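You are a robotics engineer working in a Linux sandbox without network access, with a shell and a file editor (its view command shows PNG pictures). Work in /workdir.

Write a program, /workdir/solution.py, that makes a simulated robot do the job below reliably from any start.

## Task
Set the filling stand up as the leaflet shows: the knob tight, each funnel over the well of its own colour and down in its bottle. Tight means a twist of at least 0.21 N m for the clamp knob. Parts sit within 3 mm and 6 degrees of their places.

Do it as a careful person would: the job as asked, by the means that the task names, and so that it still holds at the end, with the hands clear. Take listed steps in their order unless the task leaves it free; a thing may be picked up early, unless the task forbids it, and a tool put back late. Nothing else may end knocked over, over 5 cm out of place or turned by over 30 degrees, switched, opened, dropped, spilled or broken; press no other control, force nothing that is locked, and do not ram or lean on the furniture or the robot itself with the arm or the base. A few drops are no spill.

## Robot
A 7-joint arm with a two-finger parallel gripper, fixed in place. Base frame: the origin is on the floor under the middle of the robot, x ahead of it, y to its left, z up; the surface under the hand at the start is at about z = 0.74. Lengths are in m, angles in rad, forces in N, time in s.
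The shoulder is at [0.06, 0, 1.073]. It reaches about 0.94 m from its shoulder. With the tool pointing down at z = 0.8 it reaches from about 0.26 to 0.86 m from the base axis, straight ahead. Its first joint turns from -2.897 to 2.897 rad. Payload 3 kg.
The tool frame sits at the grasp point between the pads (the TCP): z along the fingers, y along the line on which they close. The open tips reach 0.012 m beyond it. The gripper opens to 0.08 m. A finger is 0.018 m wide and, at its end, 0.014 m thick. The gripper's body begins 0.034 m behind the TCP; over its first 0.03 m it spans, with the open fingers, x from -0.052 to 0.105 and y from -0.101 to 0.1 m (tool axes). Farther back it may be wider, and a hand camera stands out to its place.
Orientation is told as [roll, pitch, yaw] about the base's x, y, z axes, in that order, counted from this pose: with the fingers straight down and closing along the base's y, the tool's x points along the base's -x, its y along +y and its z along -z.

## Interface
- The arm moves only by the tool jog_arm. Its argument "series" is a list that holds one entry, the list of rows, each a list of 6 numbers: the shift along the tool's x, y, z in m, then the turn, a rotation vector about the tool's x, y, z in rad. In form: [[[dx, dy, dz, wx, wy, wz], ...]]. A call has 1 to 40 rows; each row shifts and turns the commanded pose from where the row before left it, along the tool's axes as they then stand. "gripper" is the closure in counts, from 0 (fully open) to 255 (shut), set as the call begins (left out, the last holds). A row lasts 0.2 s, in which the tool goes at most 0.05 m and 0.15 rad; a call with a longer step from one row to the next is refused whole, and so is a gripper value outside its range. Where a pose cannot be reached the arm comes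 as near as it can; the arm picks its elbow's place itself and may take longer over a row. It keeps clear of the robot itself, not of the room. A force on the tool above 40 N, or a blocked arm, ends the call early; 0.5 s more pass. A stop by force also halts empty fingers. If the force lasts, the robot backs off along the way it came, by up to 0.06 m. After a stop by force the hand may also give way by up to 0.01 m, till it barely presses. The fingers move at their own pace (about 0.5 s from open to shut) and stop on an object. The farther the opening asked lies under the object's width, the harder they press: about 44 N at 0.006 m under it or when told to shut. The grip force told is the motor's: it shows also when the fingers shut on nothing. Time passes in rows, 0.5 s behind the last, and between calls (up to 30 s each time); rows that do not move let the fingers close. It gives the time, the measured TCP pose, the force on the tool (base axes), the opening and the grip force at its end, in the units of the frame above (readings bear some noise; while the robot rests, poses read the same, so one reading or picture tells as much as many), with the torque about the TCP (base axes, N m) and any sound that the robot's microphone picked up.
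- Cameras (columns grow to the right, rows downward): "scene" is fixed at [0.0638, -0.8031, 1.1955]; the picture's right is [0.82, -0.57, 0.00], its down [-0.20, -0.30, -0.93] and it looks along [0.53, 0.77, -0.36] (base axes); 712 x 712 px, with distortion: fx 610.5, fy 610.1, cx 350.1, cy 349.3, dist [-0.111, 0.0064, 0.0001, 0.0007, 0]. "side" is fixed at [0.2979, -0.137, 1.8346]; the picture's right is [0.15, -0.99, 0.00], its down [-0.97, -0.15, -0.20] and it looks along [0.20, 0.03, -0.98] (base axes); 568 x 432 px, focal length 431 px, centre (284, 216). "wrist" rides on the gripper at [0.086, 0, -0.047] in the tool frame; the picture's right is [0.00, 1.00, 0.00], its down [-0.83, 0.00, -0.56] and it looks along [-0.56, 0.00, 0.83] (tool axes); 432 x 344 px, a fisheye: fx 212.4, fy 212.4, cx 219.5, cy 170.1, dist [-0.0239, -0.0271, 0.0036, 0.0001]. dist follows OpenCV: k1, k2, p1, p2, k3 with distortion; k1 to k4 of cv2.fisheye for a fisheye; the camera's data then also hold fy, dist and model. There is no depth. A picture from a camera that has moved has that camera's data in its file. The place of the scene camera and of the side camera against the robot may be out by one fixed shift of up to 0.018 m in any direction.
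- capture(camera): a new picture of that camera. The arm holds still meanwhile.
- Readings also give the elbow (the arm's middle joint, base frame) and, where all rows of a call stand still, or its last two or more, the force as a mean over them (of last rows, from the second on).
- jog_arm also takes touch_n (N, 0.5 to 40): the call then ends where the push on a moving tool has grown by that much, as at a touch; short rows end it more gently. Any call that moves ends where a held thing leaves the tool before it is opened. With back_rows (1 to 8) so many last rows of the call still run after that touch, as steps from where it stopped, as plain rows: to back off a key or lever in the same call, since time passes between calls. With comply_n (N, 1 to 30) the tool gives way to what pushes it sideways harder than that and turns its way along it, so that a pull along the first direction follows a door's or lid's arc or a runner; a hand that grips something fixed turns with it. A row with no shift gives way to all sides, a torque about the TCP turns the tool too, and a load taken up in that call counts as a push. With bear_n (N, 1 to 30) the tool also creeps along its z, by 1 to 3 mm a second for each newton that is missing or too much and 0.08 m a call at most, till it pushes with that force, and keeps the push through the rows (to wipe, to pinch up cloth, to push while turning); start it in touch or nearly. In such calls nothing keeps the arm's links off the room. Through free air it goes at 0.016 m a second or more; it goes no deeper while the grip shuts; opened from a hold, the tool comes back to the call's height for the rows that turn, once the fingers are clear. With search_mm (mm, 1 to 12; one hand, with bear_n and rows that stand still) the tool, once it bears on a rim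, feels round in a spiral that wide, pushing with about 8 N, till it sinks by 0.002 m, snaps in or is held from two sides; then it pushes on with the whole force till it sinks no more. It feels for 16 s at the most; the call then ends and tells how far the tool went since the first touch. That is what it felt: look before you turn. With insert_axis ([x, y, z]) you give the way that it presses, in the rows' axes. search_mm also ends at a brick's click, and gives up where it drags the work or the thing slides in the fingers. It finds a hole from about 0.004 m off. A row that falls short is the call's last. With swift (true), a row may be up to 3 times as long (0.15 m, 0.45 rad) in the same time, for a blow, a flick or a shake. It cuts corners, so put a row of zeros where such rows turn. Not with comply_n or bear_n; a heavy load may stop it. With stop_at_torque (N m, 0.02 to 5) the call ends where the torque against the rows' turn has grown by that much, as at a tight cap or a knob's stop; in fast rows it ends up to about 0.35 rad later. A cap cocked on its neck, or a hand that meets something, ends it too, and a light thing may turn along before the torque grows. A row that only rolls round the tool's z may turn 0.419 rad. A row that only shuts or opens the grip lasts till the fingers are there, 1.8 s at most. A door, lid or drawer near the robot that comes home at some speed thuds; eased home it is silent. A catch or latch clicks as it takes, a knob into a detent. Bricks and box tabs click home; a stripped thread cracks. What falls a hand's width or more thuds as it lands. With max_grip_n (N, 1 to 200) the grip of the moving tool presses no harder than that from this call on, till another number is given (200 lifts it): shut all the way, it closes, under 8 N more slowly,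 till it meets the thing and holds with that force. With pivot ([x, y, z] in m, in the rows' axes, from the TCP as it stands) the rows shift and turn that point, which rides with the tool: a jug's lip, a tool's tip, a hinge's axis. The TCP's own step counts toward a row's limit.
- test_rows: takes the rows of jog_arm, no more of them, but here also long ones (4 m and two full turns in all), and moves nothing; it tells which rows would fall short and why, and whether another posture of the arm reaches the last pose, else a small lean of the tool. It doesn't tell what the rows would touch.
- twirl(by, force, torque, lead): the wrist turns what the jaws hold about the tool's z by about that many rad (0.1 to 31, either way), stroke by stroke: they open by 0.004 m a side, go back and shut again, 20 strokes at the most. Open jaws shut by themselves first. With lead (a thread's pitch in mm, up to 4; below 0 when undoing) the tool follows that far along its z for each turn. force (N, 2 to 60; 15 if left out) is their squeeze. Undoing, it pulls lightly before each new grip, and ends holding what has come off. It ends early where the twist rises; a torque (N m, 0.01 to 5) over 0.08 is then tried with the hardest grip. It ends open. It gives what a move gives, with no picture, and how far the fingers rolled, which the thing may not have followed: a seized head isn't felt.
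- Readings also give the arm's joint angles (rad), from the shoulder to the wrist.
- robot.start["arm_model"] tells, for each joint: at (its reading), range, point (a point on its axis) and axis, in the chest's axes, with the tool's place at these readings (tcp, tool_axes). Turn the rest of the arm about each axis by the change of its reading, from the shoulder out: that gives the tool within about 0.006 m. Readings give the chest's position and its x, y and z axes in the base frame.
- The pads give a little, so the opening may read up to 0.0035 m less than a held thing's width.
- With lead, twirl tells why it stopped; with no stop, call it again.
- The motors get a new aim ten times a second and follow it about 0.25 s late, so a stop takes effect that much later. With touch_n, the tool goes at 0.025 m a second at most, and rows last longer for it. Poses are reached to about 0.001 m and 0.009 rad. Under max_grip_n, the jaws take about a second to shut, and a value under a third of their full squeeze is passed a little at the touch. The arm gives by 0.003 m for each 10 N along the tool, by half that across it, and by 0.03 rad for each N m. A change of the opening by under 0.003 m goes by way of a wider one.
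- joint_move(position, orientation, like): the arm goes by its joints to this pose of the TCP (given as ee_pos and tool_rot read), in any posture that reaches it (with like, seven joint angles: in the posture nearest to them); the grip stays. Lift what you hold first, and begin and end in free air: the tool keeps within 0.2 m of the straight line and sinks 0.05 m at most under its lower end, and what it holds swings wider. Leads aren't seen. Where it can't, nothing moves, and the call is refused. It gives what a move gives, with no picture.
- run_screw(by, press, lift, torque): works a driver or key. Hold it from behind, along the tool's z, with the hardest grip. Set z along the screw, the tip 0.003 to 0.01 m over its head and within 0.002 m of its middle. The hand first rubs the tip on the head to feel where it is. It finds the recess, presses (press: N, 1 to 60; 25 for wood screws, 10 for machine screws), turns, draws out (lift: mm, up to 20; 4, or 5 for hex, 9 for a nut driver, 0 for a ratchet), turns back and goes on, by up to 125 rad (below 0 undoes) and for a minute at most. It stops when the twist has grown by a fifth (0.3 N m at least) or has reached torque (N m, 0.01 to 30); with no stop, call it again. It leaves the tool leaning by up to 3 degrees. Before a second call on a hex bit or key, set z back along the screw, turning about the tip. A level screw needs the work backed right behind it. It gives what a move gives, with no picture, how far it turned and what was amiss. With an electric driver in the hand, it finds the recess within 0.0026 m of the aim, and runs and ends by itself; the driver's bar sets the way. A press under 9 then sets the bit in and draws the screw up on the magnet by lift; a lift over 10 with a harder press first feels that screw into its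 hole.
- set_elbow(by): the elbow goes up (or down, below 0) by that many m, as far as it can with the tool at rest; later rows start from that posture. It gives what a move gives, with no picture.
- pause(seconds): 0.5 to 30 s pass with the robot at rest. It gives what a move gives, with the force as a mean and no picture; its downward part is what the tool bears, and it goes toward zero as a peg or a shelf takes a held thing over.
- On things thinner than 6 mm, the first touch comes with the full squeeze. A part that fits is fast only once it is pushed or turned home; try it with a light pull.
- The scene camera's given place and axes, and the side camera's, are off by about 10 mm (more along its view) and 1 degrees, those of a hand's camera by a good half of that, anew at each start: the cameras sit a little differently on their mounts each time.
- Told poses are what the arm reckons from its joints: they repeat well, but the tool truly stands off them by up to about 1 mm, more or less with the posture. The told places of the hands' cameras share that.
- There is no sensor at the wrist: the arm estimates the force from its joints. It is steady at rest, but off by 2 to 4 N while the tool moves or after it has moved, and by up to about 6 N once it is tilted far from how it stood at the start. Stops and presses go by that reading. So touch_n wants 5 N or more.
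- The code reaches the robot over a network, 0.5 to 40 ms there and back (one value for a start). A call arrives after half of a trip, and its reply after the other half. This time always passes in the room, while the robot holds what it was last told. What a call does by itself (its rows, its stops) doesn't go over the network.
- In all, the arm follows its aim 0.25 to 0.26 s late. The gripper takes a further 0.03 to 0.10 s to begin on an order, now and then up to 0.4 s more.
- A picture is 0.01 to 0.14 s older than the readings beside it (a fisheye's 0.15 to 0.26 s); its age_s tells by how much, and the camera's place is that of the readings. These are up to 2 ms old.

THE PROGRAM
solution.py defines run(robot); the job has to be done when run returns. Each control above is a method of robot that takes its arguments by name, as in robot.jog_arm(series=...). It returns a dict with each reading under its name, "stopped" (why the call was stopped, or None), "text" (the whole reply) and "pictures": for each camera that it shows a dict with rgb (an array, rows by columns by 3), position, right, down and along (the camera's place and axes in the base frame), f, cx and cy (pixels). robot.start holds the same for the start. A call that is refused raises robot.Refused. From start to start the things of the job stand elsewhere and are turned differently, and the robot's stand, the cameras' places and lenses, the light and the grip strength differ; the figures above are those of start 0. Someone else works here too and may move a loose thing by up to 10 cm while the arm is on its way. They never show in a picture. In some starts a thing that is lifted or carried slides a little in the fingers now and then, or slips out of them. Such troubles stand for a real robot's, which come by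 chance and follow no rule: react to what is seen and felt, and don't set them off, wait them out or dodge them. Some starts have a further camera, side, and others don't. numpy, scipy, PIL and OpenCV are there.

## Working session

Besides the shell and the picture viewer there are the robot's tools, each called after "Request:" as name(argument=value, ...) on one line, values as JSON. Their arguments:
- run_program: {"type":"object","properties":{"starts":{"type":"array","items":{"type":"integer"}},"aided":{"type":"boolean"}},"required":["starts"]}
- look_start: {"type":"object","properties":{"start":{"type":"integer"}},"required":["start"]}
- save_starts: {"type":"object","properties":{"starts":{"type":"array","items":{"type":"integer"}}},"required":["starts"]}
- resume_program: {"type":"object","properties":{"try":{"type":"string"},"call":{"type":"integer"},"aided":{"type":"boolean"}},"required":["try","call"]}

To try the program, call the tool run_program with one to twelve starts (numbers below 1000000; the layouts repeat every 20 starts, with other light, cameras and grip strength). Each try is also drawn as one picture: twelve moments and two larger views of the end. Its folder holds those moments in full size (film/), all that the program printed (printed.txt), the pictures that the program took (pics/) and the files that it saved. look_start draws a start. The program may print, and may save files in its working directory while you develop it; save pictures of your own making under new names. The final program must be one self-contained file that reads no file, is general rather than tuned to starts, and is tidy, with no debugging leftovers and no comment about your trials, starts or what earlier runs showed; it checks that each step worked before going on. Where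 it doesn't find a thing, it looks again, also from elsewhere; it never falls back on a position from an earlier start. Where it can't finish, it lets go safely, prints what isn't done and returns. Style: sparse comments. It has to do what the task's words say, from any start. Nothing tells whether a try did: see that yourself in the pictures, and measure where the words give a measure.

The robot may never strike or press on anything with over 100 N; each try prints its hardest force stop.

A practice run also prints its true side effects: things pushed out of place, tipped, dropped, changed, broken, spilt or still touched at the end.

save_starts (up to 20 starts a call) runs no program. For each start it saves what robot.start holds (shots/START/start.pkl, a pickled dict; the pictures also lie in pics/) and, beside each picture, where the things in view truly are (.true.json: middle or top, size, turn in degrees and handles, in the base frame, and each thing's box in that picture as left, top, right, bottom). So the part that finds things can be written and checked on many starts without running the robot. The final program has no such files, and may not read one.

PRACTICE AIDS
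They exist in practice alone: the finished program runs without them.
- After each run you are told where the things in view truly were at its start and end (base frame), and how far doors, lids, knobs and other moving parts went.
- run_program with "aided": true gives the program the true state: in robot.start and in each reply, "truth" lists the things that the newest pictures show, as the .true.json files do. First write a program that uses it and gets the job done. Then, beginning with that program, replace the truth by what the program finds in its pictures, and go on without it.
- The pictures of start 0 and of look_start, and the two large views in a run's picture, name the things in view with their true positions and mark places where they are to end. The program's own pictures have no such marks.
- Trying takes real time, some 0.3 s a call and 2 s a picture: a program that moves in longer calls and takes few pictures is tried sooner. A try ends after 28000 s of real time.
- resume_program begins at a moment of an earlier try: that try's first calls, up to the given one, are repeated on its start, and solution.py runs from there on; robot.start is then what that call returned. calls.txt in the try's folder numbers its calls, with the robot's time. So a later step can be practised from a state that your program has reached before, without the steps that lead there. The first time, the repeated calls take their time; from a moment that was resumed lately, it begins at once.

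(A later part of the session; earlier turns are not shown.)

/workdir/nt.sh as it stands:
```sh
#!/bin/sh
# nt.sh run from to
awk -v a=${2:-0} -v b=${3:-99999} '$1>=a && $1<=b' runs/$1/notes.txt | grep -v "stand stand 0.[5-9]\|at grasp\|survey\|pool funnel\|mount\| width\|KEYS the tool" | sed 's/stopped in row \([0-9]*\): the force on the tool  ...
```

Request:
run_program(starts=[39,38,40,41,42,43,45,46,47,49,51,52])

```text
start 39: the program ran to its end; ended at 1010 s after 597 calls; force stops 0; side effects: none; picture: runs/023_start39/film.png
truly, at the start (base frame, m): filling stand middle [0.54, 0.452, 0.845], turned 50.0 degrees; funnel bridge middle [0.309, 0.548, 0.765], turned -33.0 degrees; open bottle middle [0.314, 0.738, 0.825], turned -155.0 degrees; filling funnel middle [0.888, 0.335, 0.762], turned -49.0 degrees; strainer cup middle [0.796, 0.106, 0.763], turned -29.0 degrees; open bottle middle [0.697, 0.421, 0.817], turned 173.0 degrees; filling funnel middle [0.694, 0.141, 0.788], turned -135.0 degrees; strainer cup middle [0.573, 0.178, 0.756], turned -180.0 degrees; clamp knob middle [0.405, 0.343, 0.749], turned 162.0 degrees
truly, at the end (base frame, m): filling stand middle [0.54, 0.452, 0.845], turned 50.0 degrees; funnel bridge middle [0.54, 0.451, 0.932], turned -130.0 degrees; open bottle middle [0.497, 0.401, 0.83], turned 167.0 degrees; filling funnel middle [0.888, 0.335, 0.762], turned -50.0 degrees; strainer cup middle [0.796, 0.106, 0.763], turned -29.0 degrees; open bottle middle [0.583, 0.504, 0.83], turned 167.0 degrees; filling funnel middle [0.584, 0.502, 0.923], turned -122.0 degrees; strainer cup middle [0.573, 0.178, 0.756], turned -180.0 degrees; clamp knob middle [0.54, 0.452, 0.946], turned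 120.0 degrees
Trying again: the bottle seems to have moved
Stopped because the funnel wasn't found. Not done: funnel, cup
cpu 90 calls 597 t 1010

start 38: the program ran to its end; ended at 894 s after 509 calls; force stops 0; side effects: none; picture: runs/023_start38/film.png
truly, at the start (base frame, m): filling stand middle [0.588, 0.018, 0.845], turned 106.0 degrees; funnel bridge middle [0.583, 0.27, 0.765], turned -90.0 degrees; open bottle middle [0.494, 0.28, 0.817], turned 172.0 degrees; filling funnel middle [0.654, -0.175, 0.788], turned -95.0 degrees; strainer cup middle [0.558, -0.152, 0.763], turned 32.0 degrees; open bottle middle [0.723, -0.073, 0.817], turned -101.0 degrees; filling funnel middle [0.86, -0.322, 0.78], turned -123.0 degrees; strainer cup middle [0.426, -0.173, 0.756], turned 70.0 degrees; clamp knob middle [0.611, -0.237, 0.757], turned -6.0 degrees
truly, at the end (base frame, m): filling stand middle [0.588, 0.018, 0.845], turned 106.0 degrees; funnel bridge middle [0.589, 0.017, 0.932], turned -74.0 degrees; open bottle middle [0.569, 0.084, 0.83], turned -178.0 degrees; filling funnel middle [0.608, -0.048, 0.923], turned -80.0 degrees; strainer cup middle [0.609, -0.047, 0.961], turned 8.0 degrees; open bottle middle [0.607, -0.048, 0.83], turned -144.0 degrees; filling funnel middle [0.57, 0.082, 0.923], turned -43.0 degrees; strainer cup middle [0.571, 0.082, 0.961], turned 108.0 degrees; clamp knob middle [0.588, 0.018, 0.946], turned -5.0 degrees; leaflet middle [0.9, -0.016, 0.873], turned -92.0 degrees; parts board middle [0.658, 0.27, 0.751], turned -90.0 degrees
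cpu 58 calls 509 t 894

start 40: the program ran to its end; ended at 921 s after 528 calls; force stops 0; side effects: none; picture: runs/023_start40/film.png
truly, at the start (base frame, m): filling stand middle [0.453, -0.059, 0.845], turned -82.0 degrees; funnel bridge middle [0.56, 0.225, 0.765], turned -58.0 degrees; open bottle middle [0.691, 0.324, 0.825], turned 180.0 degrees; filling funnel middle [0.487, -0.265, 0.78], turned -7.0 degrees; strainer cup middle [0.686, -0.211, 0.764], turned -169.0 degrees; open bottle middle [0.599, -0.011, 0.817], turned -26.0 degrees; filling funnel middle [0.425, -0.385, 0.78], turned -104.0 degrees; strainer cup middle [0.675, -0.351, 0.764], turned 74.0 degrees; clamp knob middle [0.833, -0.348, 0.749], turned 130.0 degrees; parts board middle [0.624, 0.264, 0.751], turned -58.0 degrees
truly, at the end (base frame, m): filling stand middle [0.453, -0.059, 0.845], turned -82.0 degrees; funnel bridge middle [0.454, -0.059, 0.932], turned -82.0 degrees; open bottle middle [0.463, -0.127, 0.83], turned 122.0 degrees; filling funnel middle [0.445, 0.009, 0.923], turned -6.0 degrees; strainer cup middle [0.464, -0.126, 0.961], turned -176.0 degrees; open bottle middle [0.444, 0.008, 0.83], turned -65.0 degrees; filling funnel middle [0.464, -0.126, 0.923], turned 19.0 degrees; strainer cup middle [0.445, 0.009, 0.961], turned 106.0 degrees; clamp knob middle [0.453, -0.059, 0.946], turned -3.0 degrees
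cpu 59 calls 528 t 921

start 41: the program ran to its end; ended at 1069 s after 585 calls; force stops 0; side effects: none; picture: runs/023_start41/film.png
truly, at the start (base frame, m): filling stand middle [0.705, -0.074, 0.845], turned -98.0 degrees; funnel bridge middle [0.566, 0.21, 0.765], turned -98.0 degrees; open bottle middle [0.854, 0.289, 0.764], turned 84.0 degrees; filling funnel middle [0.82, -0.391, 0.762], turned 71.0 degrees; strainer cup middle [0.488, -0.15, 0.756], turned 66.0 degrees; open bottle middle [0.57, -0.001, 0.817], turned 150.0 degrees; filling funnel middle [0.466, -0.313, 0.78], turned 58.0 degrees; strainer cup middle [0.562, -0.384, 0.764], turned 83.0 degrees; clamp knob middle [0.614, -0.504, 0.749], turned 83.0 degrees
truly, at the end (base frame, m): filling stand middle [0.704, -0.074, 0.845], turned -98.0 degrees; funnel bridge middle [0.705, -0.073, 0.932], turned -98.0 degrees; open bottle middle [0.695, -0.14, 0.83], turned -147.0 degrees; filling funnel middle [0.714, -0.006, 0.923], turned -43.0 degrees; strainer cup middle [0.715, -0.007, 0.961], turned 75.0 degrees; open bottle middle [0.714, -0.007, 0.83], turned 179.0 degrees; filling funnel middle [0.695, -0.141, 0.923], turned -96.0 degrees; strainer cup middle [0.695, -0.14, 0.961], turned -79.0 degrees; clamp knob middle [0.704, -0.074, 0.946], turned 68.0 degrees; leaflet middle [0.917, -0.057, 0.873], turned -92.0 degrees; parts board middle [0.659, -0.354, 0.772], turned -86.0 degrees
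cpu 86 calls 585 t 1069

start 42: the program ran to its end; ended at 1021 s after 574 calls; force stops 0; side effects: none; picture: runs/023_start42/film.png
truly, at the start (base frame, m): filling stand middle [0.565, 0.524, 0.845], turned -7.0 degrees; funnel bridge middle [0.327, 0.639, 0.765], turned -45.0 degrees; open bottle middle [0.229, 0.784, 0.817], turned -76.0 degrees; filling funnel middle [0.861, 0.245, 0.763], turned -150.0 degrees; strainer cup middle [0.497, 0.277, 0.756], turned -73.0 degrees; open bottle middle [0.45, 0.774, 0.825], turned 32.0 degrees; filling funnel middle [0.727, 0.361, 0.788], turned 72.0 degrees; strainer cup middle [0.695, 0.116, 0.756], turned 89.0 degrees; clamp knob middle [0.428, 0.372, 0.749], turned 176.0 degrees
truly, at the end (base frame, m): filling stand middle [0.565, 0.524, 0.845], turned -7.0 degrees; funnel bridge middle [0.565, 0.524, 0.932], turned -7.0 degrees; open bottle middle [0.498, 0.533, 0.83], turned -148.0 degrees; filling funnel middle [0.497, 0.533, 0.923], turned -77.0 degrees; strainer cup middle [0.498, 0.533, 0.961], turned -52.0 degrees; open bottle middle [0.633, 0.517, 0.83], turned 3.0 degrees; filling funnel middle [0.633, 0.516, 0.923], turned 35.0 degrees; strainer cup middle [0.632, 0.517, 0.961], turned 111.0 degrees; clamp knob middle [0.565, 0.524, 0.946], turned 140.0 degrees; leaflet middle [0.732, 0.715, 0.873], turned -44.0 degrees; parts board middle [0.762, 0.31, 0.772], turned -45.0 degrees; parts board middle [0.38, 0.692, 0.751], turned -45.0 degrees
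Trying again: joint_move was refused: it found no way there; nothing moved
cpu 64 calls 574 t 1021

start 43: the program ran to its end; ended at 965 s after 548 calls; force stops 0; side effects: none; picture: runs/023_start43/film.png
truly, at the start (base frame, m): filling stand middle [0.308, 0.553, 0.845], turned 137.0 degrees; funnel bridge middle [0.115, 0.78, 0.765], turned -45.0 degrees; open bottle middle [0.228, 0.776, 0.825], turned 25.0 degrees; filling funnel middle [0.547, 0.306, 0.788], turned -151.0 degrees; strainer cup middle [0.429, 0.621, 0.756], turned 49.0 degrees; open bottle middle [0.098, 0.487, 0.817], turned -179.0 degrees; filling funnel middle [0.694, 0.533, 0.78], turned -64.0 degrees; strainer cup middle [0.432, 0.32, 0.756], turned 75.0 degrees; clamp knob middle [0.595, 0.472, 0.757], turned 11.0 degrees
truly, at the end (base frame, m): filling stand middle [0.308, 0.553, 0.845], turned 137.0 degrees; funnel bridge middle [0.308, 0.553, 0.932], turned -44.0 degrees; open bottle middle [0.258, 0.6, 0.83], turned -45.0 degrees; filling funnel middle [0.357, 0.507, 0.923], turned -21.0 degrees; strainer cup middle [0.258, 0.601, 0.961], turned 60.0 degrees; open bottle middle [0.359, 0.506, 0.83], turned 150.0 degrees; filling funnel middle [0.258, 0.6, 0.923], turned 48.0 degrees; strainer cup middle [0.356, 0.507, 0.961], turned 94.0 degrees; clamp knob middle [0.308, 0.553, 0.946], turned 2.0 degrees; leaflet middle [0.55, 0.797, 0.873], turned -44.0 degrees; parts board middle [0.55, 0.451, 0.772], turned -45.0 degrees; parts board middle [0.168, 0.833, 0.751], turned -45.0 degrees
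Trying again: the knob seems to have moved
cpu 63 calls 548 t 965

start 45: the program ran to its end; ended at 936 s after 535 calls; force stops 0; side effects: none; picture: runs/023_start45/film.png
truly, at the start (base frame, m): filling stand middle [0.541, -0.012, 0.845], turned -15.0 degrees; funnel bridge middle [0.567, 0.254, 0.765], turned -98.0 degrees; open bottle middle [0.725, 0.066, 0.817], turned -170.0 degrees; filling funnel middle [0.836, -0.398, 0.78], turned 5.0 degrees; strainer cup middle [0.629, -0.513, 0.756], turned -6.0 degrees; open bottle middle [0.803, 0.314, 0.817], turned 122.0 degrees; filling funnel middle [0.607, -0.254, 0.788], turned 175.0 degrees; strainer cup middle [0.469, -0.167, 0.756], turned 74.0 degrees; clamp knob middle [0.584, -0.393, 0.757], turned 176.0 degrees; parts board middle [0.641, 0.243, 0.751], turned -98.0 degrees
truly, at the end (base frame, m): filling stand middle [0.54, -0.012, 0.845], turned -15.0 degrees; funnel bridge middle [0.54, -0.011, 0.932], turned 165.0 degrees; open bottle middle [0.606, -0.028, 0.83], turned -173.0 degrees; filling funnel middle [0.474, 0.007, 0.923], turned 176.0 degrees; strainer cup middle [0.474, 0.007, 0.961], turned 35.0 degrees; open bottle middle [0.474, 0.007, 0.83], turned -158.0 degrees; filling funnel middle [0.607, -0.03, 0.923], turned -128.0 degrees; strainer cup middle [0.606, -0.031, 0.961], turned 81.0 degrees; clamp knob middle [0.54, -0.012, 0.946], turned 169.0 degrees
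cpu 58 calls 535 t 936

start 46: the program ran to its end; ended at 1059 s after 637 calls; force stops 0; side effects: none; picture: runs/023_start46/film.png
truly, at the start (base frame, m): filling stand middle [0.521, -0.205, 0.845], turned -89.0 degrees; funnel bridge middle [0.583, 0.07, 0.765], turned -90.0 degrees; open bottle middle [0.687, -0.189, 0.817], turned -6.0 degrees; filling funnel middle [0.687, -0.498, 0.788], turned -32.0 degrees; strainer cup middle [0.636, -0.34, 0.761], turned 88.0 degrees; open bottle middle [0.427, 0.024, 0.817], turned 22.0 degrees; filling funnel middle [0.721, -0.365, 0.788], turned 98.0 degrees; strainer cup middle [0.497, -0.524, 0.756], turned -24.0 degrees; clamp knob middle [0.387, -0.302, 0.749], turned 43.0 degrees; parts board middle [0.658, -0.47, 0.772], turned -90.0 degrees
truly, at the end (base frame, m): filling stand middle [0.521, -0.205, 0.845], turned -89.0 degrees; funnel bridge middle [0.521, -0.205, 0.932], turned -89.0 degrees; open bottle middle [0.523, -0.272, 0.83], turned -37.0 degrees; filling funnel middle [0.521, -0.138, 0.923], turned -48.0 degrees; strainer cup middle [0.52, -0.138, 0.961], turned 101.0 degrees; open bottle middle [0.519, -0.136, 0.83], turned -35.0 degrees; filling funnel middle [0.522, -0.272, 0.923], turned 77.0 degrees; strainer cup middle [0.523, -0.273, 0.961], turned 175.0 degrees; clamp knob middle [0.521, -0.205, 0.946], turned 21.0 degrees; parts board middle [0.658, -0.47, 0.772], turned -90.0 degrees
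Trying again: the bridge has slipped
cpu 70 calls 637 t 1059

start 47: the program ran to its end; ended at 986 s after 546 calls; force stops 0; side effects: none; picture: runs/023_start47/film.png
truly, at the start (base frame, m): filling stand middle [0.429, 0.297, 0.845], turned 41.0 degrees; funnel bridge middle [0.327, 0.568, 0.765], turned -45.0 degrees; open bottle middle [0.296, 0.811, 0.764], turned -142.0 degrees; filling funnel middle [0.652, 0.105, 0.78], turned -159.0 degrees; strainer cup middle [0.734, 0.423, 0.756], turned -41.0 degrees; open bottle middle [0.356, 0.431, 0.817], turned -32.0 degrees; filling funnel middle [0.605, 0.233, 0.788], turned 2.0 degrees; strainer cup middle [0.563, 0.487, 0.756], turned -1.0 degrees; clamp knob middle [0.706, 0.277, 0.757], turned -76.0 degrees
truly, at the end (base frame, m): filling stand middle [0.429, 0.297, 0.845], turned 41.0 degrees; funnel bridge middle [0.429, 0.296, 0.932], turned -139.0 degrees; open bottle middle [0.478, 0.342, 0.83], turned -117.0 degrees; filling funnel middle [0.378, 0.253, 0.923], turned -70.0 degrees; strainer cup middle [0.379, 0.253, 0.961], turned -13.0 degrees; open bottle middle [0.378, 0.254, 0.83], turned -73.0 degrees; filling funnel middle [0.482, 0.341, 0.923], turned 40.0 degrees; strainer cup middle [0.481, 0.34, 0.961], turned 8.0 degrees; clamp knob middle [0.429, 0.297, 0.946], turned -98.0 degrees
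cpu 75 calls 546 t 986

start 49: the program ran to its end; ended at 980 s after 544 calls; force stops 1, the hardest at 42 N; side effects: none; picture: runs/023_start49/film.png
truly, at the start (base frame, m): filling stand middle [0.657, 0.227, 0.845], turned -81.0 degrees; funnel bridge middle [0.562, 0.57, 0.765], turned -94.0 degrees; open bottle middle [0.685, 0.361, 0.774], turned -9.0 degrees; filling funnel middle [0.666, -0.072, 0.788], turned 89.0 degrees; strainer cup middle [0.819, -0.166, 0.756], turned 102.0 degrees; open bottle middle [0.509, 0.343, 0.817], turned -131.0 degrees; filling funnel middle [0.825, -0.043, 0.78], turned -142.0 degrees; strainer cup middle [0.593, -0.103, 0.764], turned -88.0 degrees; clamp knob middle [0.522, 0.246, 0.749], turned -146.0 degrees; parts board middle [0.658, -0.02, 0.772], turned -90.0 degrees
truly, at the end (base frame, m): filling stand middle [0.657, 0.227, 0.845], turned -81.0 degrees; funnel bridge middle [0.657, 0.228, 0.932], turned -80.0 degrees; open bottle middle [0.668, 0.162, 0.83], turned -155.0 degrees; filling funnel middle [0.647, 0.296, 0.923], turned -174.0 degrees; strainer cup middle [0.668, 0.162, 0.961], turned 126.0 degrees; open bottle middle [0.646, 0.295, 0.83], turned -144.0 degrees; filling funnel middle [0.669, 0.161, 0.923], turned -125.0 degrees; strainer cup middle [0.646, 0.296, 0.961], turned -50.0 degrees; clamp knob middle [0.657, 0.227, 0.946], turned 173.0 degrees; leaflet middle [0.904, 0.239, 0.873], turned -91.0 degrees; parts board middle [0.658, -0.02, 0.772], turned -90.0 degrees
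Trying again: a move was stopped: the force on the tool passed its limit at 42 N (the readings are from after the stop); the commanded pose is now the measured one
cpu 69 calls 544 t 980

start 51: the program ran to its end; ended at 920 s after 503 calls; force stops 0; side effects: none; picture: runs/023_start51/film.png
truly, at the start (base frame, m): filling stand middle [0.597, -0.09, 0.845], turned 171.0 degrees; funnel bridge middle [0.54, 0.133, 0.765], turned -82.0 degrees; open bottle middle [0.602, 0.244, 0.825], turned 14.0 degrees; filling funnel middle [0.699, -0.527, 0.788], turned -25.0 degrees; strainer cup middle [0.67, -0.365, 0.764], turned -94.0 degrees; open bottle middle [0.733, -0.066, 0.764], turned 164.0 degrees; filling funnel middle [0.531, -0.219, 0.78], turned -83.0 degrees; strainer cup middle [0.454, -0.544, 0.756], turned -91.0 degrees; clamp knob middle [0.766, -0.097, 0.749], turned -144.0 degrees; parts board middle [0.614, 0.143, 0.751], turned -82.0 degrees
truly, at the end (base frame, m): filling stand middle [0.597, -0.09, 0.845], turned 171.0 degrees; funnel bridge middle [0.596, -0.09, 0.932], turned 171.0 degrees; open bottle middle [0.665, -0.101, 0.83], turned -35.0 degrees; filling funnel middle [0.664, -0.101, 0.923], turned 6.0 degrees; strainer cup middle [0.529, -0.079, 0.961], turned -73.0 degrees; open bottle middle [0.53, -0.079, 0.83], turned -40.0 degrees; filling funnel middle [0.529, -0.079, 0.923], turned -73.0 degrees; strainer cup middle [0.663, -0.101, 0.961], turned -40.0 degrees; clamp knob middle [0.597, -0.09, 0.946], turned 161.0 degrees; parts board middle [0.614, 0.143, 0.751], turned -82.0 degrees; leaflet middle [0.913, -0.12, 0.873], turned -85.0 degrees
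cpu 64 calls 503 t 920

start 52: the program ran to its end; ended at 786 s after 420 calls; force stops 0; side effects: none; picture: runs/023_start52/film.png
truly, at the start (base frame, m): filling stand middle [0.592, -0.065, 0.845], turned 86.0 degrees; funnel bridge middle [0.528, 0.273, 0.765], turned -111.0 degrees; open bottle middle [0.798, 0.177, 0.764], turned -110.0 degrees; filling funnel middle [0.888, -0.337, 0.78], turned 95.0 degrees; strainer cup middle [0.457, -0.326, 0.756], turned -14.0 degrees; open bottle middle [0.455, 0.033, 0.817], turned 96.0 degrees; filling funnel middle [0.642, -0.299, 0.788], turned 101.0 degrees; strainer cup middle [0.543, -0.496, 0.756], turned 68.0 degrees; clamp knob middle [0.479, -0.108, 0.749], turned -129.0 degrees; parts board middle [0.648, -0.304, 0.772], turned -91.0 degrees
truly, at the end (base frame, m): filling stand middle [0.592, -0.065, 0.845], turned 85.0 degrees; funnel bridge middle [0.591, -0.065, 0.932], turned -94.0 degrees; open bottle middle [0.587, -0.131, 0.83], turned 4.0 degrees; filling funnel middle [0.888, -0.337, 0.78], turned 95.0 degrees; strainer cup middle [0.457, -0.326, 0.756], turned -14.0 degrees; open bottle middle [0.597, 0.001, 0.83], turned 36.0 degrees; filling funnel middle [0.58, -0.233, 0.788], turned -13.0 degrees; strainer cup middle [0.543, -0.496, 0.756], turned 68.0 degrees; clamp knob middle [0.592, -0.065, 0.946], turned -166.0 degrees; parts board middle [0.648, -0.304, 0.772], turned -91.0 degrees; leaflet middle [0.921, -0.072, 0.873], turned -90.0 degrees
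Trying again: the funnel seems to have moved
Stopped because the funnel can't be grasped. Not done: funnel, cup
cpu 71 calls 420 t 786
```

```bash
cd /workdir; ./nt.sh 023_start52 330 430; grep survey runs/023_start52/notes.txt; echo; grep -n "PRINT" runs/023_start49/notes.txt runs/023_start42/notes.txt runs/023_start46/notes.txt; grep survey runs/023_start39/notes.txt;  ./nt.sh 023_start39 450 600
```

```text
330 twirl the twist at the wrist rose to the torque asked for 4.224 0.9493 -1.386
342 wind 0.4717 0.0298 -1.281
343 wind 0.4817 0.0298 -1.201
344 wind 0.6417 0.0298 -1.124
345 wind 0.6417 0.0299 -1.042
346 wind 0.7417 0.0306 -0.963
347 wind 0.5317 0.0309 -0.883
359 confirm knob 0.64 at[0.59 -0.066 0.945] t0.0; (0.9mm 0.0deg)
373 confirm funnel 0.82 at[0.641 -0.3 0.788] t0.0; (0.8mm 0.2deg)
373 plan 0.0216 0.0995 0 [0.0 0.0 74.2]
377 approach funnel 0.84 at[0.641 -0.3 0.788] t0.0; 0.8249 0.9956 (0.1mm 0.0deg)
380 approach funnel 0.62 at[0.641 -0.3 0.788] t0.0; -0.002848 0.9954 (0.0mm 0.0deg)
380 PRINT Trying again: the funnel seems to have moved
393 confirm funnel 0.00 at[0.639 -0.303 0.787] t0.1; (3.9mm 0.1deg)
408 find again funnel 0.22 funnel 0.59 at[0.579 -0.233 0.787] t179.7;
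419 confirm funnel 0.62 at[0.579 -0.233 0.787] t179.8; (0.4mm 0.1deg)
419 PRINT Stopped because the funnel can't be grasped. Not done: funnel cup
420 PRINT cpu 71 calls 420 t 786
45 survey stand 0.74 at[0.59, -0.066, 0.846] t0.0; tube board 0.70 at[0.645, -0.304, 0.77] t0.0; bridge 0.87 at[0.526, 0.272, 0.765] t0.0; ring board 0.62 at[0.597, 0.246, 0.748] t0.0; funnel 0.75 at[0.641, -0.299, 0.787] t0.2; funnel 0.67 at[0.888, -0.336, 0.779] t0.0; cup 0.82 at[0.456, -0.326, 0.756] t0.3; cup 0.75 at[0.541, -0.495, 0.754] t3.3; knob 0.86 at[0.478, -0.108, 0.748] t4.6; bottle 0.63 at[0.453, 0.034, 0.821] t0.4; bottle 0.55 at[0.796, 0.176, 0.766] t91.1;

runs/023_start49/notes.txt:14:88 PRINT Trying again: a move was stopped: the force on the tool passed its limit at 42 N (the readings are from after the stop); the commanded pose is now the measured one
runs/023_start49/notes.txt:168:544 PRINT cpu 69 calls 544 t 980
runs/023_start42/notes.txt:32:136 PRINT Trying again: joint_move was refused: it found no way there; nothing moved
runs/023_start42/notes.txt:167:574 PRINT cpu 64 calls 574 t 1021
runs/023_start46/notes.txt:51:193 PRINT Trying again: the bridge has slipped
runs/023_start46/notes.txt:179:637 PRINT cpu 70 calls 637 t 1059
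85 survey stand 0.72 at[0.541, 0.451, 0.846] t0.0; tube board 0.59 at[0.761, 0.238, 0.77] t0.0; bridge 0.85 at[0.31, 0.548, 0.765] t0.0; ring board 0.53 at[0.35, 0.611, 0.747] t0.0; funnel 0.67 at[0.695, 0.141, 0.784] t0.2; cup 0.70 at[0.574, 0.179, 0.757] t7.2; cup 0.59 at[0.796, 0.108, 0.76] t25.2; knob 0.77 at[0.405, 0.342, 0.751] t174.4; bottle 0.50 at[0.316, 0.739, 0.824] t0.8; bottle 0.34 at[0.695, 0.419, 0.817] t0.4;
456 confirm knob 0.58 at[0.541 0.452 0.944] t0.0; (1.2mm 0.0deg)
467 confirm funnel 0.78 at[0.695 0.141 0.788] t0.0; (4.0mm 0.2deg)
467 plan 1.341e-08 0.0995 0 [0.0 0.0 67.0]
472 approach funnel 0.79 at[0.695 0.141 0.788] t0.0; 0.7573 0.9955 (0.2mm 0.0deg)
475 approach funnel 0.79 at[0.695 0.141 0.788] t0.0; 0.7799 0.9954 (0.2mm 0.0deg)
483 held funnel 0.7313 0.7774 0.0461 [-2.67 -0.04 2.77] (3.7mm 0.4deg)
486 held funnel 0.6168 0.6728 0.05605 [-2.06 0.19 2.5] (2.9mm 1.0deg)
490 held funnel 0.6431 0.6948 0.04234 [-2.34 0.11 2.63] (3.2mm 0.7deg)
493 held funnel 0.5967 0.6694 0.07271 [-2.63 0.02 2.82] (3.6mm 0.5deg)
497 held funnel 0.6326 0.6965 0.05569 [-2.61 0.05 2.78] (3.6mm 0.5deg)
498 over funnel 0.78 at[0.585 0.504 0.987] t0.5; [0.05 0.39 64.99]
499 down -0.002305 [-0.7 -0.2 1.8] touch 37
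511 confirm funnel 0.76 at[0.585 0.502 0.922] t0.0; (2.1mm 0.0deg)
511 sits funnel [-1.77 -1.13 -0.22] 4.905e-06
556 find again funnel inf
596 find again funnel inf
596 PRINT Stopped because the funnel wasn't found. Not done: funnel cup
597 PRINT cpu 90 calls 597 t 1010
```

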